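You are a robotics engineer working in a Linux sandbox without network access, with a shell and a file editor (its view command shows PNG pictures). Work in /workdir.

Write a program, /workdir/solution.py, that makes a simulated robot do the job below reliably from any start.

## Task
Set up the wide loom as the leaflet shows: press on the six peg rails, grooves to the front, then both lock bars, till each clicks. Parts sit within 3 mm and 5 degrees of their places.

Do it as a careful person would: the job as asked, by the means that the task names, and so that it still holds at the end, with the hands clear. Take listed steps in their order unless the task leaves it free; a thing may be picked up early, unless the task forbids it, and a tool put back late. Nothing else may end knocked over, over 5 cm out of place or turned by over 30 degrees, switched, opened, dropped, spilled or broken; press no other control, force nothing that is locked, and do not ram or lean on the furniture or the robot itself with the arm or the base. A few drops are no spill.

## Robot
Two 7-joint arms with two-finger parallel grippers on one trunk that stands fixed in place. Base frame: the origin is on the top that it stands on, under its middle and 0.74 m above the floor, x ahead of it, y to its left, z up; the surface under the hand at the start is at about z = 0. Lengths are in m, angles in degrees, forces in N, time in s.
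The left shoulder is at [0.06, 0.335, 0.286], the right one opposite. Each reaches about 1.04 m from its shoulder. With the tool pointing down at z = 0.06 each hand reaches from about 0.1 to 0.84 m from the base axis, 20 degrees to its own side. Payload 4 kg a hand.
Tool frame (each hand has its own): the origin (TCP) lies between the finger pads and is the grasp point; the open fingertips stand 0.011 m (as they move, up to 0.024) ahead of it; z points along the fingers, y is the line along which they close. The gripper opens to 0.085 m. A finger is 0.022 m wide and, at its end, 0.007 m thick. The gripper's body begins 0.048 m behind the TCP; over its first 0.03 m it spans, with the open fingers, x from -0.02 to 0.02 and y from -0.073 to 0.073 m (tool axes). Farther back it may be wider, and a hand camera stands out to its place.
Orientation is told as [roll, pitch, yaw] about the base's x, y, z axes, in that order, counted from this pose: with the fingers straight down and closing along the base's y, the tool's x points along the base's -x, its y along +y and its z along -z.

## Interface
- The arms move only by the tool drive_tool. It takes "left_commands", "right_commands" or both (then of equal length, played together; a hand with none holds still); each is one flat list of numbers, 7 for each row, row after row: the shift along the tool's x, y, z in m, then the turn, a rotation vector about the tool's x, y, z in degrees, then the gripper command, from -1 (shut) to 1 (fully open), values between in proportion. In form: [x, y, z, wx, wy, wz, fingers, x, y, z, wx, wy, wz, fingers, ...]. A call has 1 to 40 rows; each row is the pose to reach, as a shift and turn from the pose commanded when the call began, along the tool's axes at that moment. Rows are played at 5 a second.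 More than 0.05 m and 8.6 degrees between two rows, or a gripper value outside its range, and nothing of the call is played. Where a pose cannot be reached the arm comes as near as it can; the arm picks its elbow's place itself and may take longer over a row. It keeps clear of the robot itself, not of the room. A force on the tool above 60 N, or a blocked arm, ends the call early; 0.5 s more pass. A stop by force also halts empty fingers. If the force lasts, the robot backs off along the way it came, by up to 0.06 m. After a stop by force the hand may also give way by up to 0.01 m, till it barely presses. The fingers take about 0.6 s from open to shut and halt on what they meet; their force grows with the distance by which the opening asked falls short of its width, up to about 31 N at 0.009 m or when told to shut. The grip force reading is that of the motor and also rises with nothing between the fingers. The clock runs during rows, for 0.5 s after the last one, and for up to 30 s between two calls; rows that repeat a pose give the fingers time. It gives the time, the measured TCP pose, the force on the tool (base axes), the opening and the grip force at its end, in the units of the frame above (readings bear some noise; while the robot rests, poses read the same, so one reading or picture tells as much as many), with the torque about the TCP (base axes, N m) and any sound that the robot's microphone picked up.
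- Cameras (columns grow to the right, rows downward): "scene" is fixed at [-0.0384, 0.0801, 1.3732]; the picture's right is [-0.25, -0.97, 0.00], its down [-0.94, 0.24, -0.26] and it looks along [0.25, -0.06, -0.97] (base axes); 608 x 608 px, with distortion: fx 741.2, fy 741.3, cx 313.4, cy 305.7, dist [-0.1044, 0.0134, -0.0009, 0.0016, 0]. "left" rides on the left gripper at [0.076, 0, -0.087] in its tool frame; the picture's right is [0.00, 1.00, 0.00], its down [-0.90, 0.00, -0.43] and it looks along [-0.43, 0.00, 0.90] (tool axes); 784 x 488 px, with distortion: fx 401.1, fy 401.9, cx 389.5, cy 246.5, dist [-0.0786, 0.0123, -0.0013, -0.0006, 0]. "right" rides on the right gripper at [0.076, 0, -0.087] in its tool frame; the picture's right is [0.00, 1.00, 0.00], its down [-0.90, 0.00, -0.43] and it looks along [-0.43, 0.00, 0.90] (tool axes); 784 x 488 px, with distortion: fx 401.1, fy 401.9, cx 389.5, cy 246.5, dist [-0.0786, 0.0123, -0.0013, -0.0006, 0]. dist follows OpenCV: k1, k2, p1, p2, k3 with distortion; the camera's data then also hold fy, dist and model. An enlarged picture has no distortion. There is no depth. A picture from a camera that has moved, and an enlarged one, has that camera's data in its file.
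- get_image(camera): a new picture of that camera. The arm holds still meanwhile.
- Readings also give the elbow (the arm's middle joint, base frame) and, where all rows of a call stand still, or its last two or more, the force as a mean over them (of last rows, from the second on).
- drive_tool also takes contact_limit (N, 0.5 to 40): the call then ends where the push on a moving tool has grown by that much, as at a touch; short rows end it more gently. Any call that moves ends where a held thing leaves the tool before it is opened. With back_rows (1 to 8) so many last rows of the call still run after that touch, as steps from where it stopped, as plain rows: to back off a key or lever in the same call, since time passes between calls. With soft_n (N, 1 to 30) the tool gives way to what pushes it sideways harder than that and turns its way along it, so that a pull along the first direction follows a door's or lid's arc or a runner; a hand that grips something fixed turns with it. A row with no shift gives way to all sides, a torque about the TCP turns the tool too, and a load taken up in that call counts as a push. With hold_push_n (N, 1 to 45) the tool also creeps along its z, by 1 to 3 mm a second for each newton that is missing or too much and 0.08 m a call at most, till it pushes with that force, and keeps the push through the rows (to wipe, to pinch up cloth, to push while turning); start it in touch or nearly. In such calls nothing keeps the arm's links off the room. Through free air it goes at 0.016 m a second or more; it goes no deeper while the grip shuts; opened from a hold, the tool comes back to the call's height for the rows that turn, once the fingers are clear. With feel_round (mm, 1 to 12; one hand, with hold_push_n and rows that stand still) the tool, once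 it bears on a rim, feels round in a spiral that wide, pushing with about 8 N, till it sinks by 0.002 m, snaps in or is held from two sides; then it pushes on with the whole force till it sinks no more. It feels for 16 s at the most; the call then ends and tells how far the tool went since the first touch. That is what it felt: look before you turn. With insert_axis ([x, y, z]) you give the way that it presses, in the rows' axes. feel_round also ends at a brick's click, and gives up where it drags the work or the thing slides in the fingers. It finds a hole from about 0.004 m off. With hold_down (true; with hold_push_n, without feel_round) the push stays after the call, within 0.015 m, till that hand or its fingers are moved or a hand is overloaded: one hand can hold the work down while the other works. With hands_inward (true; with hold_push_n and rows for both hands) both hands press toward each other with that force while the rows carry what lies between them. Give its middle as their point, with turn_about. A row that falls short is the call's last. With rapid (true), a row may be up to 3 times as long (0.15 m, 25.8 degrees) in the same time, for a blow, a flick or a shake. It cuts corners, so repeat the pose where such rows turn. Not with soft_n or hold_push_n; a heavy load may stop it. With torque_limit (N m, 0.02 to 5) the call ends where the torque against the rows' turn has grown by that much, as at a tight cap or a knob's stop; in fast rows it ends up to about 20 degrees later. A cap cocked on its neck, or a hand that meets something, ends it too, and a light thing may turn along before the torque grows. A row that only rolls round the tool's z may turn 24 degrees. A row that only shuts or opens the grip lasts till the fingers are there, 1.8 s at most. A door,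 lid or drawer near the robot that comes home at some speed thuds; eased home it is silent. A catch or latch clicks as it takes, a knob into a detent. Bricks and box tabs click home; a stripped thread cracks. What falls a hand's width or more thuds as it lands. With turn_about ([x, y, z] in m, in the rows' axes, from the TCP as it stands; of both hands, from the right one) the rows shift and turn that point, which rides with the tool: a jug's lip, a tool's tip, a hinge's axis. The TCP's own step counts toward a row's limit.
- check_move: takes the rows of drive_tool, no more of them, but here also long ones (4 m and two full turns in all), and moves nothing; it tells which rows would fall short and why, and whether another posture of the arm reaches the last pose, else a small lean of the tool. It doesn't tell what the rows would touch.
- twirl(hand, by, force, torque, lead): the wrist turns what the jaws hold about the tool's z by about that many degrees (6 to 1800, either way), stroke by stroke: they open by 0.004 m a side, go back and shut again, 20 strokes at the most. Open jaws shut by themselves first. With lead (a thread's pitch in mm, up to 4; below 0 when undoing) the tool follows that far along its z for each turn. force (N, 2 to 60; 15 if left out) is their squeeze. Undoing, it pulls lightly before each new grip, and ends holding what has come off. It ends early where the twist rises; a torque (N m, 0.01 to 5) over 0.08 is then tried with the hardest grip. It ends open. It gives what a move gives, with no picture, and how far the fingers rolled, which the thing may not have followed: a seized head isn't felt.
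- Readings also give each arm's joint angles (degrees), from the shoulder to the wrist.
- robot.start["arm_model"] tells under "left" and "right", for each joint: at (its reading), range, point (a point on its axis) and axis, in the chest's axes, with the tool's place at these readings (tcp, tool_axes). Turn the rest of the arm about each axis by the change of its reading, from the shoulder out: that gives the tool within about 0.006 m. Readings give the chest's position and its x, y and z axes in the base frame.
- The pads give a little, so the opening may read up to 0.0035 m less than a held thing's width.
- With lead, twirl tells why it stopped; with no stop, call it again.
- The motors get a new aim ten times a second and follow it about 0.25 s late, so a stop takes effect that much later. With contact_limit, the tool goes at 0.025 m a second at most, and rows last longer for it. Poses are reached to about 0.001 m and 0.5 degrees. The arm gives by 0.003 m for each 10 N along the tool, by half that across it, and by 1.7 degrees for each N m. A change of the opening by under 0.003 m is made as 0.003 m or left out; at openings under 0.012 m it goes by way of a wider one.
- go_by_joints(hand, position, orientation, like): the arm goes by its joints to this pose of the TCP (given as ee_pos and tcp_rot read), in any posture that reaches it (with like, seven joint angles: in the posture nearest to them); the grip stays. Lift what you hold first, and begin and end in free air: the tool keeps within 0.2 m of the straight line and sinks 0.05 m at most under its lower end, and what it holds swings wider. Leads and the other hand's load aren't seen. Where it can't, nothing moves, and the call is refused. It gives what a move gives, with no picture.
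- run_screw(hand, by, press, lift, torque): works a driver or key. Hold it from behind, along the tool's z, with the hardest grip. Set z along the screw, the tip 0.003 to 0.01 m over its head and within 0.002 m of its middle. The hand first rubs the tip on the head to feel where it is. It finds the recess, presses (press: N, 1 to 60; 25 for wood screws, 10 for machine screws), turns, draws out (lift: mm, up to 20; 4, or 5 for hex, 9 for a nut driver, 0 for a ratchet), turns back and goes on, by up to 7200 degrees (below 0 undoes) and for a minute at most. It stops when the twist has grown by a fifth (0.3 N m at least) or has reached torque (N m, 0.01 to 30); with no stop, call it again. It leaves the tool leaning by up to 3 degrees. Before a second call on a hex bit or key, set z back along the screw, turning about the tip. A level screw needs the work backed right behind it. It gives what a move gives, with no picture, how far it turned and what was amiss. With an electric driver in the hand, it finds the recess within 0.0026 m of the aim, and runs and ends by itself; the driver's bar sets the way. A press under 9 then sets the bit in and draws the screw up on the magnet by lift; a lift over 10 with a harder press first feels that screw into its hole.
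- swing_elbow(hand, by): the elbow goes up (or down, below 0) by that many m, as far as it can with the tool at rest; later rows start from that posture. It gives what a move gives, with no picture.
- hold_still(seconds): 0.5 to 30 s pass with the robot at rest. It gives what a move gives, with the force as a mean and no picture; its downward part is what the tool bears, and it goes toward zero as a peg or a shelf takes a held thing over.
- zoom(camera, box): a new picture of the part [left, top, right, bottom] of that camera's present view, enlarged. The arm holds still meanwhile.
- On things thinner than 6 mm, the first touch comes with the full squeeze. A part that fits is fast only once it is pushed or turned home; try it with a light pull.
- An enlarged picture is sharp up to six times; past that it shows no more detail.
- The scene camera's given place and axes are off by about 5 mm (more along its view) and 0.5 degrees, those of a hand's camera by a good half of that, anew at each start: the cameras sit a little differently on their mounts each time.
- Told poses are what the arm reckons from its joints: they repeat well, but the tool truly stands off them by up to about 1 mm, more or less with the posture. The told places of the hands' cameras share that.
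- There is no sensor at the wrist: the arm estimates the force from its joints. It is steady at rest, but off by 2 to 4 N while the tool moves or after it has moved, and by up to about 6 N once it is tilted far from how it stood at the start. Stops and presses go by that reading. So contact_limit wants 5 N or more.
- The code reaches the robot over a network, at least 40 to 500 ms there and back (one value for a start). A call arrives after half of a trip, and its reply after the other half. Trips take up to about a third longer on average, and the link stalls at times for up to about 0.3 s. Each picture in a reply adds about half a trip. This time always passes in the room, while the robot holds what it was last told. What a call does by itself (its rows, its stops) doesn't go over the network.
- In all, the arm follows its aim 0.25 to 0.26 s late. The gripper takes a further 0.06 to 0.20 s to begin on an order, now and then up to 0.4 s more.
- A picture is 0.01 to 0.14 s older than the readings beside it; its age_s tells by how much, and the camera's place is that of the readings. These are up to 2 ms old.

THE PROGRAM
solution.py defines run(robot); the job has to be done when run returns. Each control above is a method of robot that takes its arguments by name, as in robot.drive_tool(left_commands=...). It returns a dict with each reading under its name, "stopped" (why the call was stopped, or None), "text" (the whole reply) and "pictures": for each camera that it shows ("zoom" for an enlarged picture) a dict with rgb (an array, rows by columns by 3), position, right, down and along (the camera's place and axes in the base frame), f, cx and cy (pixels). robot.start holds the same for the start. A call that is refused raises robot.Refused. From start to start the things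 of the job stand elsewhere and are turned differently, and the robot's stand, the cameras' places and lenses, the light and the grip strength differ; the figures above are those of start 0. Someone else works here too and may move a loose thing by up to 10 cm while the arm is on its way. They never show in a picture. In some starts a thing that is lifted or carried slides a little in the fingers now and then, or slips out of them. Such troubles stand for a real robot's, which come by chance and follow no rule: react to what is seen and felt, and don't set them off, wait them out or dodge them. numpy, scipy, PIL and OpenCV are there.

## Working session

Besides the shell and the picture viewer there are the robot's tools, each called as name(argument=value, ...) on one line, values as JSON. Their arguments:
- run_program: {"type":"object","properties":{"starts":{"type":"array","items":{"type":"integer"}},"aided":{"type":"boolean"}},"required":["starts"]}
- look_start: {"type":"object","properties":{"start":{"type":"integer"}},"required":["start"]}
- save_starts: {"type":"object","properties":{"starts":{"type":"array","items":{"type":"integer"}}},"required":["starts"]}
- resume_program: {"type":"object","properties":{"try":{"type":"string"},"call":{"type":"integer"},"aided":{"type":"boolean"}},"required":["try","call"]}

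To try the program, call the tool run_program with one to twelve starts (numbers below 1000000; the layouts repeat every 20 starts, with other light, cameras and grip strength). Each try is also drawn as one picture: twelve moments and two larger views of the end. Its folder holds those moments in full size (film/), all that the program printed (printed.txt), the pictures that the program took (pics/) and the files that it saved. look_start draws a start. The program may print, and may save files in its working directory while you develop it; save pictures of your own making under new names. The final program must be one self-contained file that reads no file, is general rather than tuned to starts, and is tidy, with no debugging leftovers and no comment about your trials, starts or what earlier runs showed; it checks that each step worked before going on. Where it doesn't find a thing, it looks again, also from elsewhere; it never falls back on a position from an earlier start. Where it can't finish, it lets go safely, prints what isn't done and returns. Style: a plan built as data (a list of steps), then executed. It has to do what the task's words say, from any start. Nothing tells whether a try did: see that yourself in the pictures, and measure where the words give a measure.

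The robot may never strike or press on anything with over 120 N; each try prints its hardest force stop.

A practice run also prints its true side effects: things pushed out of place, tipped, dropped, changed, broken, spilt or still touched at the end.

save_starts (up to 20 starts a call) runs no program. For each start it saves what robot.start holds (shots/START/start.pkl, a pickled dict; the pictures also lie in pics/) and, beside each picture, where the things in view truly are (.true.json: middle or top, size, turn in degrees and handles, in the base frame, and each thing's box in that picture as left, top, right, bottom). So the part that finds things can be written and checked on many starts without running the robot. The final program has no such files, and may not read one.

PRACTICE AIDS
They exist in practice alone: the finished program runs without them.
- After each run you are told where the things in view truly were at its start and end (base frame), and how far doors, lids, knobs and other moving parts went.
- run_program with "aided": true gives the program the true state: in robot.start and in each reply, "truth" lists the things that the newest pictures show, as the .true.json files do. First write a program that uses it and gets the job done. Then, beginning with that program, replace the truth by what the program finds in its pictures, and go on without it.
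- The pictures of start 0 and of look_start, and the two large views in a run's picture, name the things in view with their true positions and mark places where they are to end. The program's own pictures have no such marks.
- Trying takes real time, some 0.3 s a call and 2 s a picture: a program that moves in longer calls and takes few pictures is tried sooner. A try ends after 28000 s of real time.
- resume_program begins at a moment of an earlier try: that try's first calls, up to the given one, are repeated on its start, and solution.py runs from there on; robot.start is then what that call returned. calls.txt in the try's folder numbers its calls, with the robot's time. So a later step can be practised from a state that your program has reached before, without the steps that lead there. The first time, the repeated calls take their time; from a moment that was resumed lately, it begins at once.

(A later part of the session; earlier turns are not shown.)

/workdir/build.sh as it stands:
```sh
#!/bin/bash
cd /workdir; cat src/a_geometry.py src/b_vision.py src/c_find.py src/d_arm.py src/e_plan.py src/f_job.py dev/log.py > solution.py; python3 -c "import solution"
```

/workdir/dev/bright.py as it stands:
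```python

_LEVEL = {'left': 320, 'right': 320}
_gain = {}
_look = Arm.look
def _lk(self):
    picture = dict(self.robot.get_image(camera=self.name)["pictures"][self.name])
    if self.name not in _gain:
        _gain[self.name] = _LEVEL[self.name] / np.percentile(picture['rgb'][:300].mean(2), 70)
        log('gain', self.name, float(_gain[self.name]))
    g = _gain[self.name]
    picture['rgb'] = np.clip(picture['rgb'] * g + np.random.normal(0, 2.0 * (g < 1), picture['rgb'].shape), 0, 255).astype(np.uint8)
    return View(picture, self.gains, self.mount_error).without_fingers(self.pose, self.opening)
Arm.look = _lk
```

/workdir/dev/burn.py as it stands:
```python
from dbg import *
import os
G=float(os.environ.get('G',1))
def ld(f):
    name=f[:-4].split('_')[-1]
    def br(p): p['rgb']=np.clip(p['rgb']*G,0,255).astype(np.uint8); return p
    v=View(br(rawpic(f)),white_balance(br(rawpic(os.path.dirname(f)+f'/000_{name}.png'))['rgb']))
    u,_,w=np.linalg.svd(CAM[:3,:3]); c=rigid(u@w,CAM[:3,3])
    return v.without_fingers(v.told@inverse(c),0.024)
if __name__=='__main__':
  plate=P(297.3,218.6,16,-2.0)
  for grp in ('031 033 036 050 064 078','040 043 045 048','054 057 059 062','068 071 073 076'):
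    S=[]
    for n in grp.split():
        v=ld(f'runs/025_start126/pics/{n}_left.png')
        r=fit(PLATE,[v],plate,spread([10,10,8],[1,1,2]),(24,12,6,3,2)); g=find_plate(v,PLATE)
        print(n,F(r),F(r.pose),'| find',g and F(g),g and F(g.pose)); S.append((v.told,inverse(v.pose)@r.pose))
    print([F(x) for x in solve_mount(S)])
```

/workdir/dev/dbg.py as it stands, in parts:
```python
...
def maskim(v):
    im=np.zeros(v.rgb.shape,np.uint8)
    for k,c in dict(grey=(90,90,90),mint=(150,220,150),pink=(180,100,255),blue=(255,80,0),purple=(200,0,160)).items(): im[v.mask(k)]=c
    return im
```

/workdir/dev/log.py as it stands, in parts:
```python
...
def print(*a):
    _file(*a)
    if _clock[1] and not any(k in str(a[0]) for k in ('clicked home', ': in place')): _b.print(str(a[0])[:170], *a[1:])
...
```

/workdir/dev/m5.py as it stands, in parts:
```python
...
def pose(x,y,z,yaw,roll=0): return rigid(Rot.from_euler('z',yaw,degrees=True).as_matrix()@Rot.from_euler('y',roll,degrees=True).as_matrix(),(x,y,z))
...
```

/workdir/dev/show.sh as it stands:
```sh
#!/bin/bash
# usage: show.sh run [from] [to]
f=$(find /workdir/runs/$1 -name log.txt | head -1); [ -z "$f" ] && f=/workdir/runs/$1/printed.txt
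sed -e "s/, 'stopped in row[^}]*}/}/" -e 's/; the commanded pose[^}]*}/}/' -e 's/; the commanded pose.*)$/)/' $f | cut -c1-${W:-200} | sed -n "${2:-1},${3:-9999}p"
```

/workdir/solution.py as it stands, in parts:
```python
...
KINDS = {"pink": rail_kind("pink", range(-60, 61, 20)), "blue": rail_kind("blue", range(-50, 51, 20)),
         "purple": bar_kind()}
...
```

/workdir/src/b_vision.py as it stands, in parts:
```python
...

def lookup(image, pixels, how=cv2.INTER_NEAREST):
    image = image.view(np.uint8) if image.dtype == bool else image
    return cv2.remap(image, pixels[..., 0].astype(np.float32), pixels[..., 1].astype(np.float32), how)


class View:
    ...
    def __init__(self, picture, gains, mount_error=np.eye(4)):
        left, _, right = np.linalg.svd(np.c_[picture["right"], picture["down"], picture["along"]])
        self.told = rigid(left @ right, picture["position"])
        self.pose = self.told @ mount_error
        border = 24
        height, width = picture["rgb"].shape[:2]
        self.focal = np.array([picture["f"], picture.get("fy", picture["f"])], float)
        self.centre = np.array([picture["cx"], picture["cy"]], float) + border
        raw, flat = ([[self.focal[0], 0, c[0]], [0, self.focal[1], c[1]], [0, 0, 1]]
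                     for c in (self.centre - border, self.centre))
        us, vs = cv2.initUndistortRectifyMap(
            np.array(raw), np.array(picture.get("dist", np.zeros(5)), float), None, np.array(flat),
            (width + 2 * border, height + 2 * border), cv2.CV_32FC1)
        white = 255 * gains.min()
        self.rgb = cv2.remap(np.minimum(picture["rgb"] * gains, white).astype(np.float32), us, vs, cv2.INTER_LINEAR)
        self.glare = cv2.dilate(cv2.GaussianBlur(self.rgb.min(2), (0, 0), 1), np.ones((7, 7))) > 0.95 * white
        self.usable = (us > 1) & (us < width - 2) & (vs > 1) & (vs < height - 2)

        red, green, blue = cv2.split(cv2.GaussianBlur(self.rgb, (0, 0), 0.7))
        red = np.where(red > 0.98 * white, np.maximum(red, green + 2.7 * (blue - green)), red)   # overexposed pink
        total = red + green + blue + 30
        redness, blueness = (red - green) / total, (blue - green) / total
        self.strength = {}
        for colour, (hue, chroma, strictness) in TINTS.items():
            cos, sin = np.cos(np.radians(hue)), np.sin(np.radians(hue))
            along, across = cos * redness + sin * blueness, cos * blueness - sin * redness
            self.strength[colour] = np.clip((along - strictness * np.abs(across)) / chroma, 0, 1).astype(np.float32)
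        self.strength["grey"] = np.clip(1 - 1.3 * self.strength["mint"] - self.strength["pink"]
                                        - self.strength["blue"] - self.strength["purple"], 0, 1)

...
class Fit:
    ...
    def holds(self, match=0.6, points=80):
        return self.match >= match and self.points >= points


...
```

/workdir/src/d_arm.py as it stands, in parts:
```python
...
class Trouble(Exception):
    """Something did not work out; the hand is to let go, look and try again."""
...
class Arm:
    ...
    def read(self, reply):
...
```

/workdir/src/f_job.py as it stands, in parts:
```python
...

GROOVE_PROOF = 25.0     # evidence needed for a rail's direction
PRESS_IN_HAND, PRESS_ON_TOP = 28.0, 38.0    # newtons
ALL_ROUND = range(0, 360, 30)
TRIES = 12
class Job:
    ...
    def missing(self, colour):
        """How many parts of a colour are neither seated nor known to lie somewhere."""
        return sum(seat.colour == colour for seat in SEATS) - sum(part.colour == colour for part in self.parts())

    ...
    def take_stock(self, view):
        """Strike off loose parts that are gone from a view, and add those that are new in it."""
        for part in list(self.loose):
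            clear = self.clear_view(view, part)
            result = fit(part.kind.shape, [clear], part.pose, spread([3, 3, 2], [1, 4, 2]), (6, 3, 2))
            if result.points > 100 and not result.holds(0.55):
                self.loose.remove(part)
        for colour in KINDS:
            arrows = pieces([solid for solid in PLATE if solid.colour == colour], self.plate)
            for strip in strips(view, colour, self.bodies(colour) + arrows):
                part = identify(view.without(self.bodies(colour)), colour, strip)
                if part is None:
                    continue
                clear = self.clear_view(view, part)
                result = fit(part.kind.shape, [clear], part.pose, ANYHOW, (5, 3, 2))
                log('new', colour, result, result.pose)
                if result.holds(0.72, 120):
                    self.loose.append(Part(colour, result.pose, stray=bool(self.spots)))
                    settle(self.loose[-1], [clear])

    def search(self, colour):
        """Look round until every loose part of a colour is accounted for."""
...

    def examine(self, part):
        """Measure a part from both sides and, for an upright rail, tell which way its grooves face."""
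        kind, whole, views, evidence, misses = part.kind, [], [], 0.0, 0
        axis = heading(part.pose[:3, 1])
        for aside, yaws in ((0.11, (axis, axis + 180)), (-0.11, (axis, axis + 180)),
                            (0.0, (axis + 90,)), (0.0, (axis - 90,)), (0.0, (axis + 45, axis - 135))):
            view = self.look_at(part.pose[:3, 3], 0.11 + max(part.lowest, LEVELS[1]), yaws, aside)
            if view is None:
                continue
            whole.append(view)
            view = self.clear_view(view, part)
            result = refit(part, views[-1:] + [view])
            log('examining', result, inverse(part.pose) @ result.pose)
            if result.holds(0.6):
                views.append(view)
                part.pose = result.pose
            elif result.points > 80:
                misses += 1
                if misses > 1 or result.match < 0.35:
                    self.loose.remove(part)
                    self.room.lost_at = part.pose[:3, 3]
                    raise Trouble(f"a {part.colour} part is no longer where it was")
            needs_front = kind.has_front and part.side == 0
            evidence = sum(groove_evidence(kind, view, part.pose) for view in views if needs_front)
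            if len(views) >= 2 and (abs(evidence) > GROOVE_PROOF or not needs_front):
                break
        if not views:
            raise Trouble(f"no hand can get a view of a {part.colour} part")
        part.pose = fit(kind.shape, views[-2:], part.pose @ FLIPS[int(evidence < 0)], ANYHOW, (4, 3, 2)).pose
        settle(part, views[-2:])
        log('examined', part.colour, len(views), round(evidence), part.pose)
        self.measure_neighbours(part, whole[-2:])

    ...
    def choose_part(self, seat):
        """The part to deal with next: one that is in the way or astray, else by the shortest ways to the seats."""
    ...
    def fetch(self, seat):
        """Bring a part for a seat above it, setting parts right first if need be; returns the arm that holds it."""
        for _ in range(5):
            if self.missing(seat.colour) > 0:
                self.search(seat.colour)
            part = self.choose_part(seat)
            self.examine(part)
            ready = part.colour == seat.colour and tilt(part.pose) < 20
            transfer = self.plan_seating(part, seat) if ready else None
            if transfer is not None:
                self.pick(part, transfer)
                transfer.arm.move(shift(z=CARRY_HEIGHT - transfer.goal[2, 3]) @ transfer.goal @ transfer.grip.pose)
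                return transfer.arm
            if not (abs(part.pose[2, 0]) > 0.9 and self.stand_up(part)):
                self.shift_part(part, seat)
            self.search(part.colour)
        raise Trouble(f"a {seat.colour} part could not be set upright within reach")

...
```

```bash
cd /workdir && W=150 dev/show.sh 027_start3 | grep -n -E "gain|examin|no longer|new " | sed -n 1,44p; echo; W=150 dev/show.sh 027_start12 | grep -n -E "gain|examin|no longer|new |pick|grip|standing" | sed -n 1,50p
```

```text
1:  12#6 gain right 2.143
8:  36#18 new pink [m0.77 q0.60 n159] <273.6 -183.9 9.5|y-89.9 p-0.0 r0.3>
9:  36#18 new purple [m0.98 q0.12 n199] <406.2 -249.7 7.2|y0.0 p0.5 r-1.3>
10:  40#20 new pink [m1.00 q0.05 n164] <276.6 -250.3 15.4|y-90.3 p2.3 r-0.5>
11:  40#20 new blue [m0.88 q0.32 n159] <276.3 -313.8 13.9|y-89.9 p1.3 r2.6>
13:  48#24 gain left 2.182
20:  72#37 new pink [m0.96 q0.16 n136] <268.8 208.3 10.7|y-88.6 p0.5 r-1.5>
21:  72#37 new pink [m0.84 q0.56 n233] <402.6 274.9 39.5|y-178.6 p-0.6 r163.4>
22:  72#37 new purple [m0.27 q1.66 n74] <399.4 276.5 2.5|y-179.0 p1.3 r1.2>
23:  76#39 new blue [m0.75 q0.72 n142] <280.4 279.7 31.8|y-86.2 p6.0 r167.8>
27:  89#45 new pink [m0.64 q0.85 n182] <391.9 293.7 34.4|y3.1 p4.1 r160.8>
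28:  89#45 new blue [m0.58 q1.06 n152] <284.9 273.9 9.3|y-90.8 p-3.7 r-4.0>
29:  89#45 new blue [m0.64 q0.88 n268] <253.3 342.3 21.9|y-88.4 p0.2 r144.5>
30:  89#45 new purple [m0.99 q0.06 n183] <398.8 276.9 6.8|y2.1 p1.7 r1.9>
32:  95#47 new blue [m0.88 q0.43 n255] <265.1 272.6 6.7|y-88.6 p-0.1 r1.0>
33:  95#47 new blue [m0.58 q1.05 n218] <253.1 336.7 7.1|y-88.0 p6.2 r-10.6>
35:  100#49 new pink [m0.00 qinf n0] <401.3 264.1 35.6|y1.4 p-4.5 r-169.0>
36:  100#49 new pink [m0.73 q0.64 n106] <274.4 -240.0 21.1|y-90.0 p0.1 r141.1>
37:  100#49 new blue [m0.93 q0.32 n123] <274.6 -312.3 9.6|y-90.2 p-0.0 r-3.8>
39:  110#53 new pink [m0.00 qinf n0] <402.0 -246.5 -2.4|y-0.1 p0.2 r2.5>
41:  118#57 new pink [m0.00 qinf n0] <402.7 270.6 40.7|y-178.2 p1.7 r161.5>
44:  131#64 new pink [m0.92 q0.42 n235] <403.4 296.9 52.6|y-178.4 p-0.3 r174.9>
45:  131#64 new blue [m0.93 q0.36 n183] <264.5 338.4 9.5|y-88.6 p0.2 r0.1>
46:  131#64 new blue [m0.95 q0.29 n119] <267.0 273.3 9.6|y-87.9 p0.9 r-2.9>
48:  139#67 new blue [m0.51 q1.11 n135] <567.3 -41.9 21.2|y-83.9 p0.4 r-176.5>
49:  139#67 new purple [m0.59 q1.02 n147] <477.4 -127.8 12.6|y-0.6 p-0.1 r-93.5>
52:  166#75 new pink [m0.00 qinf n0] <396.7 269.0 34.9|y1.8 p1.3 r-178.7>
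53:  166#75 new blue [m0.77 q0.65 n218] <266.4 273.9 14.3|y-88.2 p2.5 r3.1>
56:  182#82 new blue [m0.92 q0.30 n204] <264.2 337.4 8.4|y-88.7 p-0.2 r-2.4>
57:  188#85 examining [m0.92 q0.35 n378] <0.7 0.7 0.0|y-0.1 p-0.4 r0.9>
58:  191#87 examining [m0.70 q0.78 n769] <0.0 1.2 0.4|y0.1 p0.2 r-1.8>
59:  191#87 examined pink 2 119 <268.9 208.3 8.0|y-88.5 p0.0 r0.0>
79:  252#117 examining [m0.94 q0.31 n372] <0.2 0.2 -0.5|y-0.3 p-0.6 r0.1>
80:  255#119 examining [m0.87 q0.44 n713] <-0.1 0.1 0.3|y0.3 p0.4 r-0.4>
81:  255#119 examined pink 2 148 <273.2 -184.5 8.0|y-90.0 p0.0 r0.0>
99:  319#148 examining [m0.89 q0.36 n353] <-0.8 -3.8 -7.8|y0.2 p-2.7 r0.8>
100:  322#150 examining [m0.88 q0.45 n710] <0.1 0.0 0.0|y0.2 p0.3 r-0.3>
101:  322#150 examined pink 2 119 <273.1 -249.6 8.0|y-90.0 p0.0 r0.0>
121:  374#178 examining [m0.87 q0.51 n372] <0.3 -0.1 -0.8|y-0.1 p-0.7 r-1.3>
122:  377#180 examining [m0.33 q1.18 n763] <-0.4 0.4 0.7|y0.2 p0.4 r0.0>
123:press on the blue rail in lane 2: a blue part is no longer where it was
126:  387#186 new blue [m0.73 q0.74 n258] <262.2 340.2 16.9|y-86.6 p5.2 r-11.8>
127:  392#188 examining [m0.79 q0.68 n382] <1.3 0.3 -11.1|y-1.1 p-6.4 r8.7>
128:  395#190 examining [m0.34 q1.25 n777] <-1.0 0.7 1.4|y0.3 p0.7 r0.8>

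2:  11#7 gain right 1.798
9:  34#19 new pink [m0.96 q0.16 n181] <338.5 -220.8 8.1|y-87.1 p-0.5 r1.3>
10:  34#19 new pink [m0.87 q0.33 n173] <334.8 -156.0 8.1|y-87.0 p-0.5 r0.8>
11:  34#19 new blue [m0.79 q0.64 n225] <340.2 -256.3 -2.5|y-85.2 p0.8 r21.0>
12:  34#19 new purple [m1.00 q0.07 n238] <472.7 -217.3 -0.3|y2.9 p-2.6 r0.9>
13:  37#21 new blue [m0.89 q0.39 n279] <339.4 -244.6 14.6|y-85.9 p0.3 r92.9>
16:  49#27 gain left 1.749
24:  72#39 new pink [m0.60 q0.96 n287] <356.6 291.0 13.5|y-88.8 p0.5 r-83.0>
25:  72#39 new pink [m0.77 q0.66 n111] <440.9 357.0 37.2|y-173.9 p4.3 r165.8>
26:  72#39 new blue [m0.59 q1.14 n185] <308.5 344.6 19.2|y-84.5 p1.3 r-173.4>
27:  72#39 new purple [m0.97 q0.10 n125] <437.3 358.4 9.3|y-174.0 p-0.1 r-2.2>
28:  75#41 new pink [m0.80 q0.50 n152] <365.1 307.6 33.3|y-88.6 p-0.0 r154.8>
29:  75#41 new pink [m0.71 q0.73 n179] <442.4 376.5 50.5|y6.4 p-1.8 r-174.2>
30:  75#41 new blue [m0.96 q0.24 n166] <301.6 410.2 12.1|y-83.9 p0.8 r1.1>
31:  75#41 new blue [m0.94 q0.31 n126] <307.2 345.0 9.6|y-84.3 p0.1 r-2.3>
33:  81#44 examining [m0.71 q0.75 n425] <-7.4 -7.9 24.3|y-0.0 p-0.3 r115.7>
34:  84#46 examining [m0.58 q1.02 n871] <-0.1 -0.6 -0.0|y0.5 p-0.3 r0.5>
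35:  88#48 examining [m0.46 q1.02 n851] <-0.1 -0.2 -0.0|y0.4 p-0.3 r0.2>
36:press on the pink rail in lane 1: a pink part is no longer where it was
38:  90#50 new blue [m0.58 q1.10 n199] <313.4 336.4 25.6|y-85.2 p2.5 r21.2>
39:  90#50 new blue [m0.57 q1.31 n136] <299.8 397.8 19.6|y-87.5 p4.7 r-99.3>
42:  106#57 new pink [m0.88 q0.35 n397] <336.2 290.1 14.6|y-88.7 p0.1 r-91.4>
43:  106#57 new blue [m0.96 q0.31 n284] <306.4 344.4 7.8|y-84.2 p-1.1 r-1.2>
44:  110#59 examining [m0.90 q0.35 n473] <0.1 0.7 -0.4|y0.5 p-0.1 r-0.6>
45:  113#61 examining [m0.72 q0.64 n956] <0.5 -0.0 0.3|y-0.2 p0.1 r0.4>
46:  113#61 examined pink 2 0 <336.8 289.9 14.0|y-88.7 p0.0 r-90.0>
49:standing up a pink part
50:  128#67 pick right [m0.94 q0.29 n445] <0.1 0.5 -2.0|y-0.0 p-0.2 r0.0> <17.1 -40.0 29.8|y-0.0 p0.0 r-90.0> 0.048 0 3.168
51:  134#70 grip 0.0476 [-0.0001, 0.0004, 0.0005] [-0.2, -0.3, 0.3]
54:  160#81 new pink [m0.72 q0.78 n331] <304.1 401.8 11.1|y-83.4 p-1.7 r86.4>
55:  160#81 new pink [m0.74 q0.59 n168] <425.4 460.2 31.3|y6.0 p-0.0 r-0.4>
56:  160#81 new blue [m0.94 q0.18 n120] <299.3 410.8 8.5|y-83.4 p0.2 r0.8>
57:  164#83 examining [m0.14 q1.98 n359] <-11.6 -4.0 4.2|y-0.8 p-0.8 r2.2>
58:press on the pink rail in lane 1: a pink part is no longer where it was
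59:  167#85 examining [m0.90 q0.35 n340] <-2.8 1.3 -0.9|y1.4 p-0.6 r2.5>
60:  170#87 examining [m0.39 q0.91 n706] <-0.5 0.1 -0.3|y0.1 p-0.1 r0.2>
61:  174#89 examining [m0.28 q1.29 n630] <13.6 0.7 8.1|y0.2 p-0.1 r-63.2>
62:press on the pink rail in lane 1: a pink part is no longer where it was
64:  176#91 new pink [m0.00 qinf n0] <436.4 365.4 28.9|y-173.7 p-0.7 r179.9>
66:  186#96 new pink [m0.83 q0.49 n404] <304.5 403.0 14.0|y-82.6 p0.2 r88.2>
67:  186#96 new blue [m0.94 q0.18 n149] <299.4 410.4 8.4|y-83.5 p-0.2 r-1.5>
68:  190#98 examining [m0.90 q0.37 n358] <-0.1 0.7 0.1|y-0.1 p-0.1 r-0.9>
69:  193#100 examining [m0.42 q0.90 n717] <-0.4 0.1 -0.3|y-0.1 p0.1 r0.2>
70:  197#102 examining [m0.51 q0.81 n699] <-0.0 -0.1 -0.0|y-0.0 p0.0 r0.2>
71:press on the pink rail in lane 1: a pink part is no longer where it was
73:  199#104 new pink [m0.82 q0.45 n158] <435.1 364.3 27.8|y-174.1 p0.1 r3.4>
74:  203#106 examining [m0.39 q1.39 n209] <-2.4 -0.8 -8.9|y0.2 p0.1 r-29.5>
75:  205#108 examining [m0.57 q1.02 n226] <-5.1 1.3 -16.9|y0.1 p-0.1 r22.5>
76:press on the pink rail in lane 1: a pink part is no longer where it was
78:  208#110 new pink [m0.00 qinf n0] <441.4 344.2 33.3|y-174.0 p0.4 r-178.0>
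```

```bash
cd /workdir && mkdir -p /tmp/q && python3 - <<'EOF'
import cv2,numpy as np,glob
def g(run,n,G):
    f=glob.glob(f'runs/{run}/pics/{n}_*.png')[0]; im=np.clip(cv2.imread(f)*G,0,255).astype(np.uint8); cv2.putText(im,f[9:]+' x%.1f'%G,(4,20),0,.6,(0,160,0),2); return cv2.resize(im,None,fx=.8,fy=.8,interpolation=cv2.INTER_AREA)
print([f.split('/')[-1][:-4] for f in sorted(glob.glob('runs/027_start3/pics/*.png'))][20:24], [f.split('/')[-1][:-4] for f in sorted(glob.glob('runs/027_start3/pics/1[6-9]*.png'))])
print([f.split('/')[-1][:-4] for f in sorted(glob.glob('runs/025_start126/pics/*left.png'))])
print([f.split('/')[-1][:-4] for f in sorted(glob.glob('runs/027_start12/pics/*left.png'))])
EOF
grep -n get_image runs/027_start3/calls.txt | sed -n 60,75p | tr '\n' ' '
```

```text
['060_left', '063_left', '068_right', '073_left'] ['161_left', '180_right', '182_right', '184_right', '191_right', '193_right', '195_right']
['000_left', '031_left', '033_left', '036_left', '040_left', '043_left', '045_left', '048_left', '050_left', '054_left', '057_left', '059_left', '062_left', '064_left', '068_left', '071_left', '073_left', '076_left', '078_left', '082_left', '085_left', '087_left', '090_left', '092_left', '094_left', '099_left', '102_left', '128_left', '132_left', '134_left', '163_left', '166_left', '214_left', '225_left', '261_left', '263_left', '265_left', '273_left', '275_left', '277_left', '282_left', '288_left', '290_left', '292_left', '303_left', '305_left', '307_left', '309_left', '315_left', '317_left', '330_left', '378_left', '380_left', '382_left', '389_left', '391_left', '403_left', '405_left', '408_left', '415_left', '417_left', '419_left', '424_left', '438_left', '440_left', '453_left', '459_left', '461_left', '476_left', '478_left', '483_left', '489_left',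 '492_left', '504_left', '506_left', '511_left', '518_left', '520_left', '531_left']
['000_left', '034_left', '040_left', '042_left', '045_left', '047_left', '050_left', '052_left', '056_left', '058_left', '061_left', '063_left', '072_left', '075_left', '077_left', '103_left', '105_left', '107_left', '110_left', '112_left', '114_left', '120_left', '122_left', '125_left', '127_left', '129_left', '131_left', '134_left', '136_left', '141_left', '143_left', '145_left', '151_left', '153_left', '161_left', '163_left', '165_left', '168_left', '170_left', '175_left', '177_left', '179_left', '181_left', '184_left', '189_left', '191_left', '193_left', '199_left', '201_left', '208_left', '210_left', '212_left', '214_left', '219_left', '221_left', '223_left', '225_left', '227_left', '233_left', '235_left', '237_left', '239_left']
211:211 436.6 s get_image 213:213 441.8 s get_image 217:217 446.8 s get_image 219:219 449.6 s get_image 221:221 454.1 s get_image 223:223 457.4 s get_image 225:225 461.2 s get_image 227:227 464.0 s get_image 229:229 466.5 s get_image 231:231 471.3 s get_image 233:233 475.0 s get_image 235:235 480.1 s get_image 237:237 484.3 s get_image 239:239 488.1 s get_image 241:241 490.9 s get_image 243:243 495.3 s get_image 
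```

```bash
cd /workdir && python3 - <<'EOF'
import cv2,numpy as np,glob
def g(run,n,G):
    f=glob.glob(f'runs/{run}/pics/{n}_*.png')[0]; im=np.clip(cv2.imread(f)*G,0,255).astype(np.uint8); cv2.putText(im,f[9:]+' x%.1f'%G,(4,20),0,.6,(0,160,0),2); return cv2.resize(im,None,fx=.8,fy=.8,interpolation=cv2.INTER_AREA)
print([f.split('/')[-1][:-4] for f in sorted(glob.glob('runs/027_start3/pics/2[0-4]*.png'))])
L=sorted(glob.glob('runs/027_start3/pics/2[0-4]*left.png')); n=[f.split('/')[-1][:3] for f in L]
ims=[g('027_start3',n[0],2.18),g('027_start3',n[1],2.18),g('027_start12','050',1.75),g('027_start12','052',1.75),g('025_start126','378',1),g('025_start126','380',1),g('025_start126','438',1),g('025_start126','440',1)]
cv2.imwrite('v/a.png',np.vstack([np.hstack(ims[k:k+2]) for k in range(0,8,2)]))
EOF
```

```text
['213_left', '215_left', '217_left', '219_scene', '221_left', '223_left', '225_left', '227_left', '229_scene', '231_left', '233_left', '235_left', '237_left', '239_left', '244_right', '247_left', '249_left']
```

View /workdir/v/a.png

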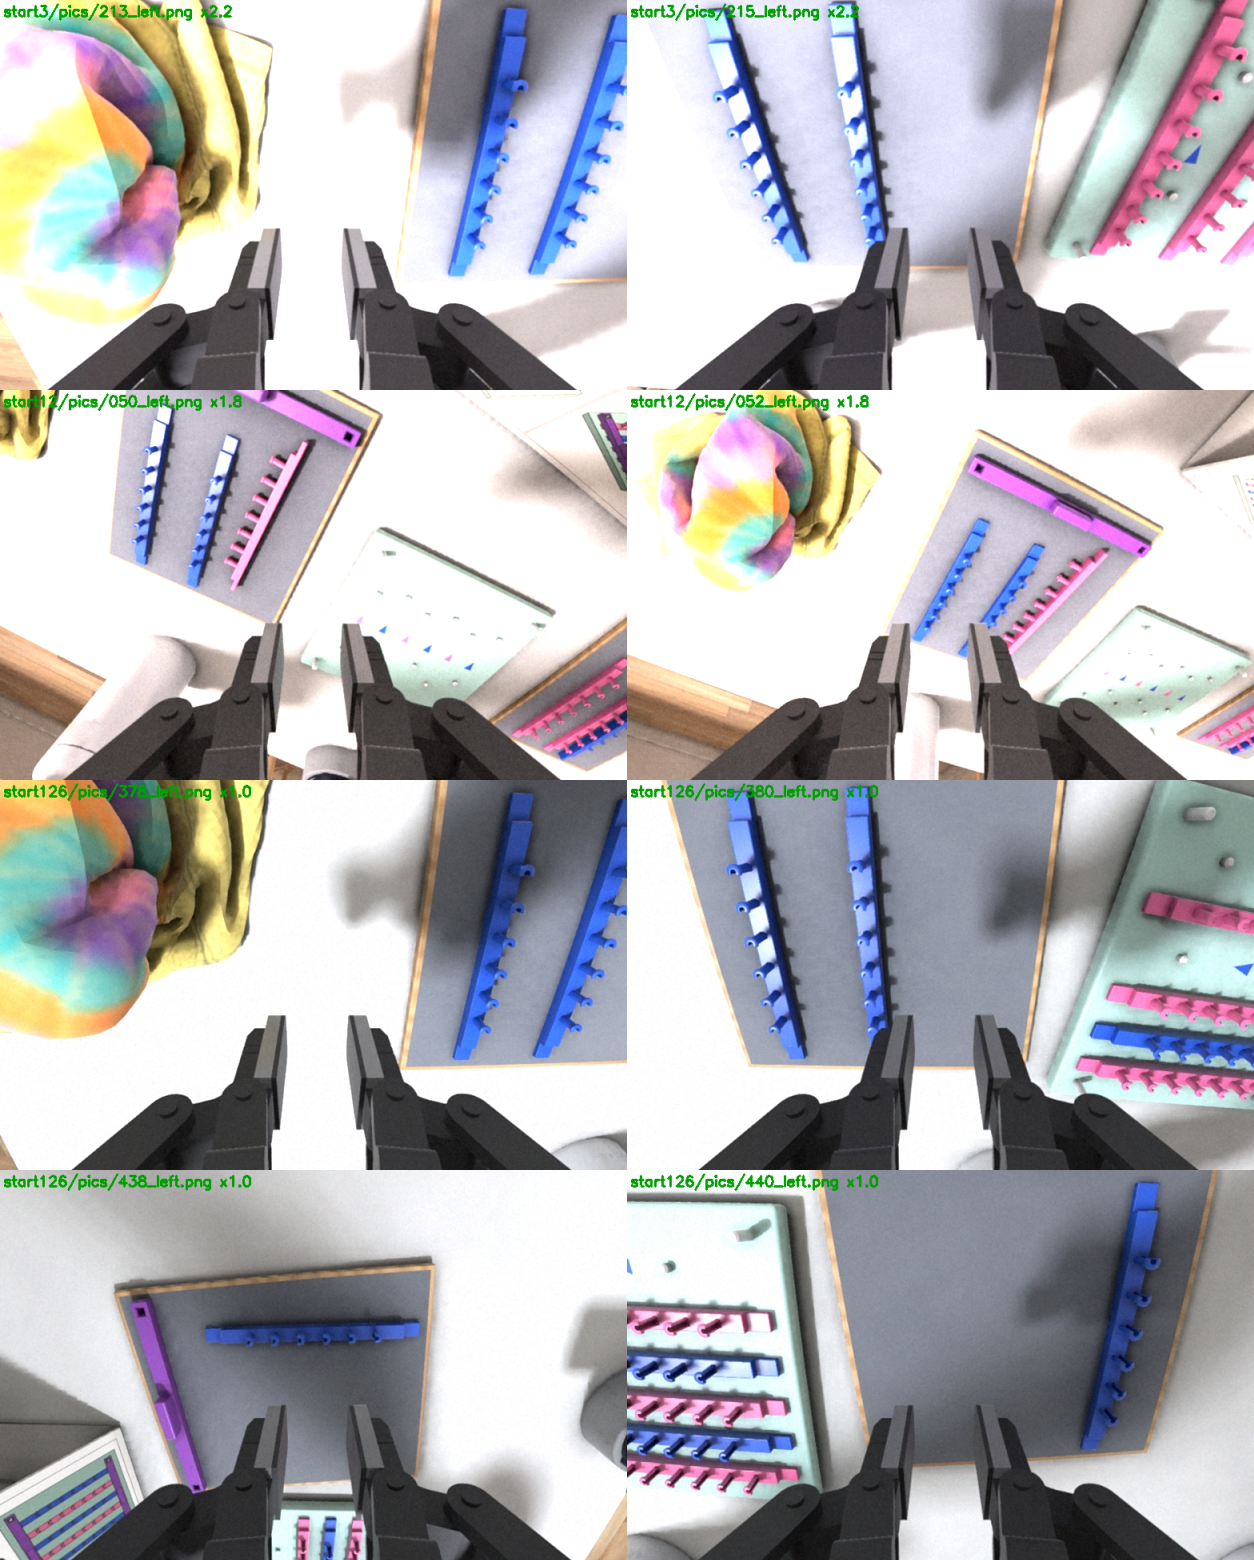

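```bash
cd /workdir && python3 - <<'EOF'
def sub(path, a, b, n=1):
    s = open(path).read(); assert s.count(a) == n, (path, a, s.count(a)); open(path, 'w').write(s.replace(a, b))
B,C,D,P,J = ['src/'+n for n in ('b_vision.py','c_find.py','d_arm.py','e_plan.py','f_job.py')]
sub(B, '''        red, green, blue = cv2.split(cv2.GaussianBlur(self.rgb, (0, 0), 0.7))
        red = np.where(red > 0.98 * white, np.maximum(red, green + 2.7 * (blue - green)), red)   # overexposed pink
''', '''        red, green, blue = unclipped(*cv2.split(cv2.GaussianBlur(self.rgb, (0, 0), 0.7)), white)
''')
sub(B, '''def lookup(image''', '''def unclipped(red, green, blue, white):
    """Colour channels with the hue of overexposed pink (pale) and purple (deep) restored."""
    pale = green > 0.7 * white
    return (np.where(pale & (red > 0.98 * white), np.maximum(red, green + 2.7 * (blue - green)), red), green,
            np.where(~pale & (blue > 0.98 * white), np.maximum(blue, green + 1.7 * (red - green)), blue))


def lookup(image''')
sub(J, '''            elif result.points > 80:
                misses += 1
                if misses > 1 or result.match < 0.35:
                    self.loose.remove(part)
                    self.room.lost_at = part.pose[:3, 3]
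                    raise Trouble(f"a {part.colour} part is no longer where it was")
''', '''            misses += result.points > 80 and result.match < 0.35
''')
sub(J, '''            if len(views) >= 2 and (abs(evidence) > GROOVE_PROOF or not needs_front):
                break
        if not views:
            raise Trouble(f"no hand can get a view of a {part.colour} part")
''', '''            if misses > 1 or len(views) > 1 and (abs(evidence) > GROOVE_PROOF or not needs_front):
                break
        if misses > 1 or not views:
            self.loose.remove(part)
            self.room.lost_at = part.pose[:3, 3]
            raise Trouble(f"a {part.colour} part is no longer to be seen where it was")
''')
EOF
./build.sh; cat > dev/burn4.py <<'EOF'
import burn
from burn import *
ims=[]
for run,n,G in (('027_start3','215',2.18),('027_start12','050',1.75),('027_start12','052',1.75),('025_start126','440',1.1)):
    burn.G=G; v=ld(f'runs/{run}/pics/{n}_left.png')
    ims.append(np.hstack([np.clip(v.rgb,0,255).astype(np.uint8)[:,:,::-1],maskim(v)])[:380])
cv2.imwrite('v/a.png',cv2.resize(np.vstack(ims),None,fx=.8,fy=.8,interpolation=cv2.INTER_AREA))
EOF
python3 dev/burn4.py; W=150 dev/show.sh 027_start12 | sed -n 50,57p
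```

```text
  128#67 pick right [m0.94 q0.29 n445] <0.1 0.5 -2.0|y-0.0 p-0.2 r0.0> <17.1 -40.0 29.8|y-0.0 p0.0 r-90.0> 0.048 0 3.168
  134#70 grip 0.0476 [-0.0001, 0.0004, 0.0005] [-0.2, -0.3, 0.3]
  144#73 REPLY right {'stopped': "stopped in row 20 (right hand): the force on the tool changed by as much as was asked} [0.2633, 0.4042, 0.0656] [55.
  160#81 plate None None
  160#81 new pink [m0.72 q0.78 n331] <304.1 401.8 11.1|y-83.4 p-1.7 r86.4>
  160#81 new pink [m0.74 q0.59 n168] <425.4 460.2 31.3|y6.0 p-0.0 r-0.4>
  160#81 new blue [m0.94 q0.18 n120] <299.3 410.8 8.5|y-83.4 p0.2 r0.8>
  164#83 examining [m0.14 q1.98 n359] <-11.6 -4.0 4.2|y-0.8 p-0.8 r2.2>
```

View /workdir/v/a.png

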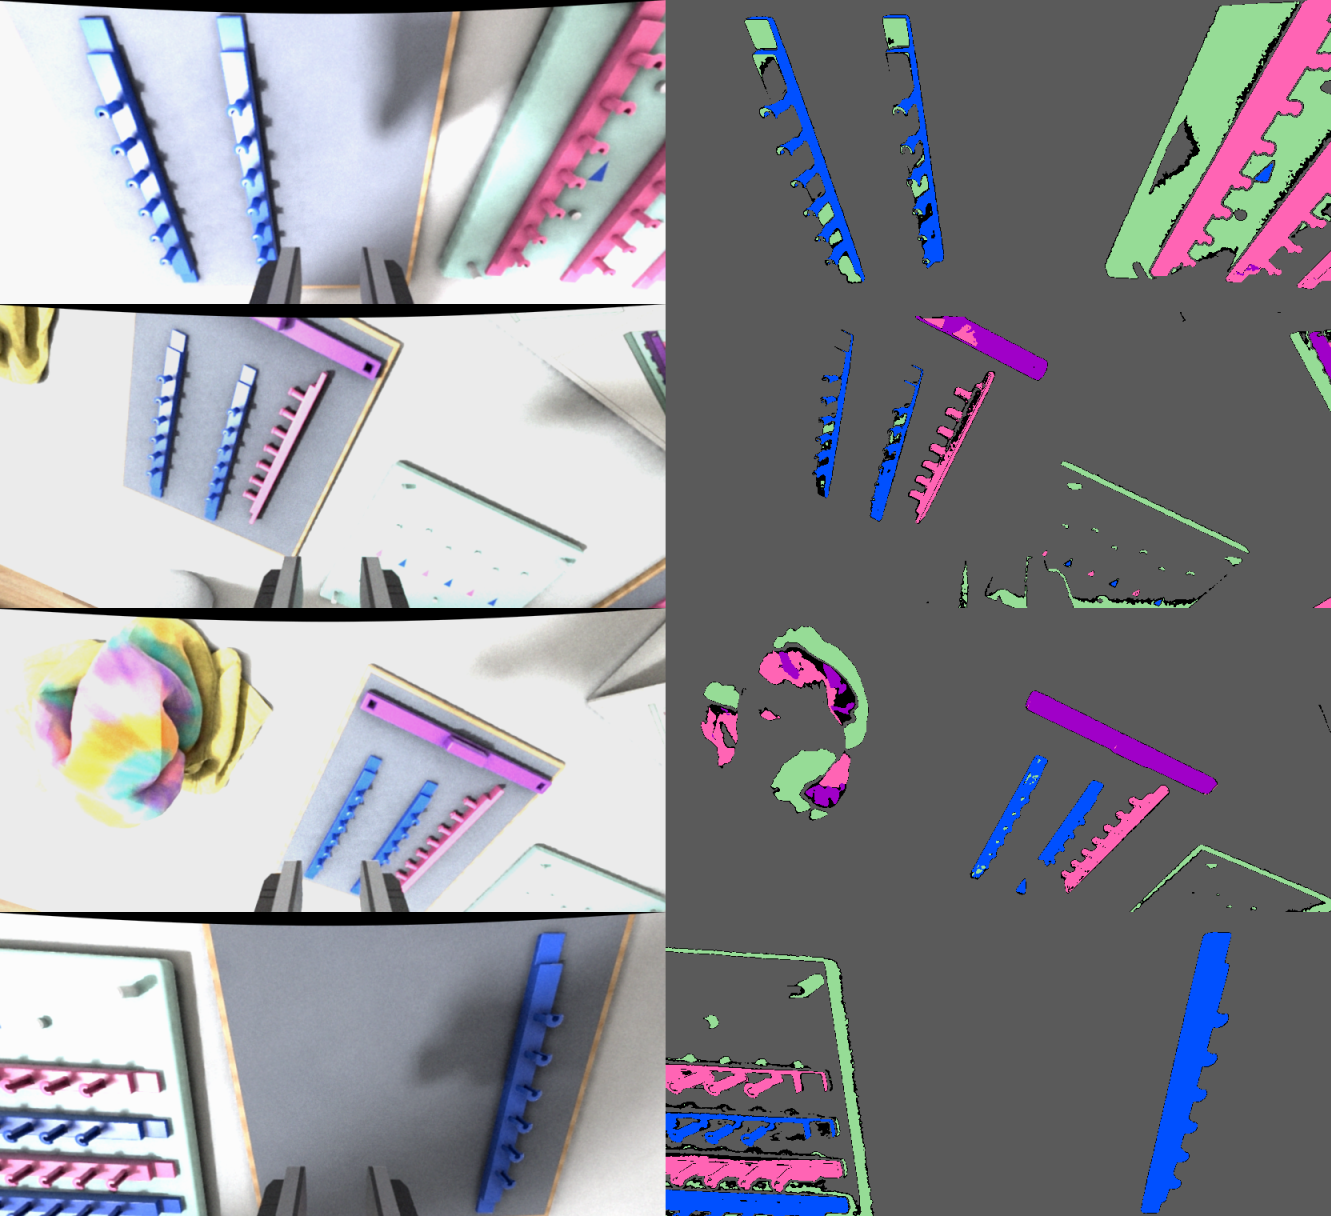

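```bash
cd /workdir && python3 - <<'EOF'
def sub(path, a, b, n=1):
    s = open(path).read(); assert s.count(a) == n, (path, a, s.count(a)); open(path, 'w').write(s.replace(a, b))
B,C,D,P,J = ['src/'+n for n in ('b_vision.py','c_find.py','d_arm.py','e_plan.py','f_job.py')]
sub(J, '''            if result.points > 100 and not result.holds(0.55):
''', '''            if result.points > 100 and result.match < GONE:
''')
sub(J, '''result.points > 80 and result.match < 0.35''', '''result.points > 80 and result.match < GONE''')
sub(J, '''GROOVE_PROOF = 25.0     # evidence needed for a rail's direction
''', '''GROOVE_PROOF = 25.0     # evidence needed for a rail's direction
GONE = 0.35             # a match too poor to be put down to glare
''')
sub(J, '''        for _ in range(5):
            if self.missing(seat.colour) > 0:
                self.search(seat.colour)
            part = self.choose_part(seat)
''', '''        for _ in range(5):
            self.find_missing()
            part = self.choose_part(seat)
''')
sub(J, '''        for colour in KINDS:
            if self.missing(colour) > 0:
                self.search(colour)
            if self.missing(colour) > 0:
                raise Trouble(f"a {colour} part is nowhere to be seen")
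''', '''        self.find_missing()
        for colour in KINDS:
            if self.missing(colour) > 0:
                raise Trouble(f"a {colour} part is nowhere to be seen")
''')
sub(J, '''    def examine(self, part):
''', '''    def find_missing(self):
        for colour in KINDS:
            if self.missing(colour) > 0:
                self.search(colour)

    def examine(self, part):
''')
EOF
./build.sh; cat dev/bright.py >> solution.py; python3 -c "import solution"; grep -n "0\.55" src/f_job.py
```

```text
248:        if not result.holds(0.55, 60):
262:            if result.match < 0.55 or np.linalg.norm(result.pose[:3, 3] - part.pose[:3, 3]) > 0.006:
453:        if result.points > 60 and (result.match < 0.55 or np.abs(off[:2]).max() > 0.003 or tilt(result.pose) > 10):
549:            verdict = "in place" if result.holds(0.55, 40) and gap < 0.003 and angle < 5 else "NOT confirmed"
```

run_program(starts=[3,12,9])

```text
start 3: the program ran to its end; ended at 780 s after 412 calls; force stops 0; side effects: none; picture: runs/028_start3/film.png
truly, at the start (base frame, m): wide loom plate middle [0.274, 0.019, 0.017], turned -96.0 degrees; pink peg rail middle [0.267, 0.208, 0.019], turned -88.0 degrees; blue peg rail middle [0.263, 0.338, 0.019], turned -88.0 degrees; pink peg rail middle [0.274, -0.25, 0.019], turned -90.0 degrees; blue peg rail middle [0.265, 0.273, 0.019], turned -88.0 degrees; pink peg rail middle [0.274, -0.185, 0.019], turned -90.0 degrees; blue peg rail middle [0.274, -0.315, 0.019], turned -90.0 degrees; purple lock bar middle [0.398, 0.277, 0.021], turned -88.0 degrees; purple lock bar middle [0.407, -0.25, 0.021], turned -90.0 degrees; wide loom leaflet middle [0.557, 0.062, 0.133], turned -90.0 degrees; left rail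 board middle [0.293, 0.274, 0.004], turned -88.0 degrees; right rail board middle [0.302, -0.25, 0.004], turned -90.0 degrees
truly, at the end (base frame, m): wide loom plate middle [0.275, 0.019, 0.017], turned -96.0 degrees; pink peg rail middle [0.283, 0.094, 0.027], turned -96.0 degrees; blue peg rail middle [0.263, 0.338, 0.019], turned -88.0 degrees; pink peg rail middle [0.27, -0.025, 0.027], turned -96.0 degrees; blue peg rail middle [0.276, 0.219, 0.019], turned -125.0 degrees; pink peg rail middle [0.276, 0.034, 0.027], turned -96.0 degrees; blue peg rail middle [0.274, -0.315, 0.019], turned -90.0 degrees; purple lock bar middle [0.398, 0.277, 0.021], turned -88.0 degrees; purple lock bar middle [0.407, -0.25, 0.021], turned -90.0 degrees; yellow tie-dyed t-shirt middle [0.256, 0.571, 0.034], its own corners (two of the hem, then the upper outer ends) [[0.335, 0.579, 0.002], [0.264, 0.568, 0.001], [0.207, 0.669, 0.001], [0.31, 0.495, 0.001]], the middle of its top edge [0.168, 0.595, 0.008], 20% lying open; right rail board middle [0.302, -0.25, 0.004], turned -90.0 degrees
press on the blue rail in lane 2: a blue part is no longer to be seen where it was
press on the blue rail in lane 2: a blue part is not under the hand as expected
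press on the blue rail in lane 2: the blue part slipped out of the fingers
standing up a blue part
press on the blue rail in lane 2: the fingers met something on the way down
press on the blue rail in lane 2: a blue part is no longer to be seen where it was
press on the blue rail in lane 2: a blue part is no longer to be seen where it was
press on the blue rail in lane 2: a blue part is no longer to be seen where it was
press on the blue rail in lane 2: a blue part is no longer to be seen where it was
press on the blue rail in lane 2: a blue part is no longer to be seen where it was
press on the blue rail in lane 2: a blue part is no longer to be seen where it was
press on the blue rail in lane 2: a blue part is no longer to be seen where it was
press on the blue rail in lane 2: a blue part is no longer to be seen where it was
Not done: press on the blue rail in lane 2; press on the blue rail in lane 4; press on the blue rail in lane 6; make sure that the rails hold; press on the front lock bar
cpu 78.0 elbow [-0.377, 0.4832]

start 12: the program ran to its end; ended at 662 s after 343 calls; force stops 0; side effects: none; picture: runs/028_start12/film.png
truly, at the start (base frame, m): wide loom plate middle [0.305, 0.073, 0.017], turned -84.0 degrees; pink peg rail middle [0.337, 0.3, 0.014], turned 91.0 degrees; pink peg rail middle [0.339, -0.221, 0.019], turned -87.0 degrees; blue peg rail middle [0.307, 0.343, 0.019], turned -84.0 degrees; pink peg rail middle [0.335, -0.156, 0.019], turned -87.0 degrees; blue peg rail middle [0.341, -0.256, 0.014], turned -85.0 degrees; purple lock bar middle [0.439, 0.357, 0.021], turned -84.0 degrees; purple lock bar middle [0.472, -0.213, 0.021], turned -87.0 degrees; right rail board middle [0.367, -0.219, 0.004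], turned -87.0 degrees; left rail board middle [0.335, 0.346, 0.004], turned -84.0 degrees; wide loom leaflet middle [0.62, 0.075, 0.133], turned -90.0 degrees; yellow tie-dyed t-shirt middle [0.306, 0.621, 0.034], its own corners (two of the hem, then the upper outer ends) [[0.385, 0.629, 0.002], [0.314, 0.618, 0.001], [0.257, 0.719, 0.001], [0.36, 0.545, 0.001]], the middle of its top edge [0.218, 0.645, 0.008], 20% lying open
truly, at the end (base frame, m): wide loom plate middle [0.306, 0.073, 0.017], turned -84.0 degrees; pink peg rail middle [0.298, 0.148, 0.027], turned -84.0 degrees; blue peg rail middle [0.301, 0.118, 0.027], turned -84.0 degrees; pink peg rail middle [0.311, 0.028, 0.027], turned -84.0 degrees; blue peg rail middle [0.308, 0.058, 0.027], turned -84.0 degrees; pink peg rail middle [0.304, 0.088, 0.027], turned -84.0 degrees; blue peg rail middle [0.314, -0.002, 0.027], turned -84.0 degrees; purple lock bar middle [0.389, 0.082, 0.033], turned -84.0 degrees; purple lock bar middle [0.224, 0.064, 0.033], turned -84.0 degrees; yellow tie-dyed t-shirt middle [0.306, 0.621, 0.034], its own corners (two of the hem, then the upper outer ends) [[0.385, 0.629, 0.002], [0.314, 0.618, 0.001], [0.257, 0.719, 0.001], [0.36, 0.545, 0.001]], the middle of its top edge [0.218, 0.645, 0.008], 20% lying open; right rail board middle [0.367, -0.219, 0.004], turned -87.0 degrees; left rail board middle [0.335, 0.346, 0.004], turned -84.0 degrees
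standing up a pink part
standing up a blue part
The loom is set up.
cpu 34.1 elbow [-0.395, 0.431]

start 9: the program ran to its end; ended at 1459 s after 644 calls; force stops 0; side effects: none; picture: runs/028_start9/film.png
truly, at the start (base frame, m): wide loom plate middle [0.287, 0.024, 0.017], turned -94.0 degrees; pink peg rail middle [0.269, 0.215, 0.019], turned -85.0 degrees; blue peg rail middle [0.259, 0.357, 0.014], turned -35.0 degrees; pink peg rail middle [0.277, -0.263, 0.019], turned -88.0 degrees; blue peg rail middle [0.263, 0.28, 0.019], turned -85.0 degrees; pink peg rail middle [0.274, -0.198, 0.019], turned -88.0 degrees; blue peg rail middle [0.279, -0.328, 0.019], turned -88.0 degrees; purple lock bar middle [0.396, 0.292, 0.021], turned -85.0 degrees; purple lock bar middle [0.41, -0.258, 0.021], turned -88.0 degrees; wide loom leaflet middle [0.572, 0.024, 0.133], turned -90.0 degrees; right rail board middle [0.305, -0.262, 0.004], turned -88.0 degrees; left rail board middle [0.291, 0.283, 0.004], turned -85.0 degrees
truly, at the end (base frame, m): wide loom plate middle [0.287, 0.024, 0.017], turned -94.0 degrees; pink peg rail middle [0.269, 0.215, 0.019], turned -85.0 degrees; blue peg rail middle [0.259, 0.357, 0.014], turned -35.0 degrees; pink peg rail middle [0.277, -0.263, 0.019], turned -88.0 degrees; blue peg rail middle [0.263, 0.28, 0.019], turned -85.0 degrees; pink peg rail middle [0.274, -0.198, 0.019], turned -88.0 degrees; blue peg rail middle [0.279, -0.328, 0.019], turned -88.0 degrees; purple lock bar middle [0.396, 0.292, 0.021], turned -85.0 degrees; purple lock bar middle [0.41, -0.258, 0.021], turned -88.0 degrees; yellow tie-dyed t-shirt middle [0.256, 0.571, 0.034], its own corners (two of the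 hem, then the upper outer ends) [[0.336, 0.579, 0.002], [0.264, 0.568, 0.001], [0.207, 0.669, 0.001], [0.311, 0.495, 0.001]], the middle of its top edge [0.168, 0.595, 0.008], 20% lying open; right rail board middle [0.305, -0.262, 0.004], turned -88.0 degrees; wide loom leaflet middle [0.572, 0.024, 0.133], turned -90.0 degrees
calibrate the left camera: the left camera got too few views of the plate
calibrate the left camera: the left camera got too few views of the plate
calibrate the left camera: the left camera got too few views of the plate
count the parts: a blue part is nowhere to be seen
count the parts: a blue part is nowhere to be seen
count the parts: a blue part is nowhere to be seen
count the parts: a blue part is nowhere to be seen
count the parts: a blue part is nowhere to be seen
count the parts: a blue part is nowhere to be seen
count the parts: a blue part is nowhere to be seen
count the parts: a blue part is nowhere to be seen
count the parts: a blue part is nowhere to be seen
count the parts: a blue part is nowhere to be seen
count the parts: a blue part is nowhere to be seen
count the parts: a blue part is nowhere to be seen
Not done: count the parts; press on the pink rail in lane 1; press on the pink rail in lane 3; press on the pink rail in lane 5; press on the blue rail in lane 2; press o
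cpu 233.7 elbow [-0.3402, 0.6269]
```

save_starts(starts=[220,221,222,223,224,225,226,227,228,229,230,231,232,233,234,235,236,237,238,239])

```text
shots/220: start.pkl, pics/000_scene.true.json, pics/000_right.true.json, pics/000_left.true.json
shots/221: start.pkl, pics/000_scene.true.json, pics/000_right.true.json, pics/000_left.true.json
shots/222: start.pkl, pics/000_scene.true.json, pics/000_right.true.json, pics/000_left.true.json
shots/223: start.pkl, pics/000_scene.true.json, pics/000_right.true.json, pics/000_left.true.json
shots/224: start.pkl, pics/000_scene.true.json, pics/000_right.true.json, pics/000_left.true.json
shots/225: start.pkl, pics/000_scene.true.json, pics/000_right.true.json, pics/000_left.true.json
shots/226: start.pkl, pics/000_scene.true.json, pics/000_right.true.json, pics/000_left.true.json
shots/227: start.pkl, pics/000_scene.true.json, pics/000_right.true.json, pics/000_left.true.json
shots/228: start.pkl, pics/000_scene.true.json, pics/000_right.true.json, pics/000_left.true.json
shots/229: start.pkl, pics/000_scene.true.json, pics/000_right.true.json, pics/000_left.true.json
shots/230: start.pkl, pics/000_scene.true.json, pics/000_right.true.json, pics/000_left.true.json
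shots/231: start.pkl, pics/000_scene.true.json, pics/000_right.true.json, pics/000_left.true.json
shots/232: start.pkl, pics/000_scene.true.json, pics/000_right.true.json, pics/000_left.true.json
shots/233: start.pkl, pics/000_scene.true.json, pics/000_right.true.json, pics/000_left.true.json
shots/234: start.pkl, pics/000_scene.true.json, pics/000_right.true.json, pics/000_left.true.json
shots/235: start.pkl, pics/000_scene.true.json, pics/000_right.true.json, pics/000_left.true.json
shots/236: start.pkl, pics/000_scene.true.json, pics/000_right.true.json, pics/000_left.true.json
shots/237: start.pkl, pics/000_scene.true.json, pics/000_right.true.json, pics/000_left.true.json
shots/238: start.pkl, pics/000_scene.true.json, pics/000_right.true.json, pics/000_left.true.json
shots/239: start.pkl, pics/000_scene.true.json, pics/000_right.true.json, pics/000_left.true.json
```

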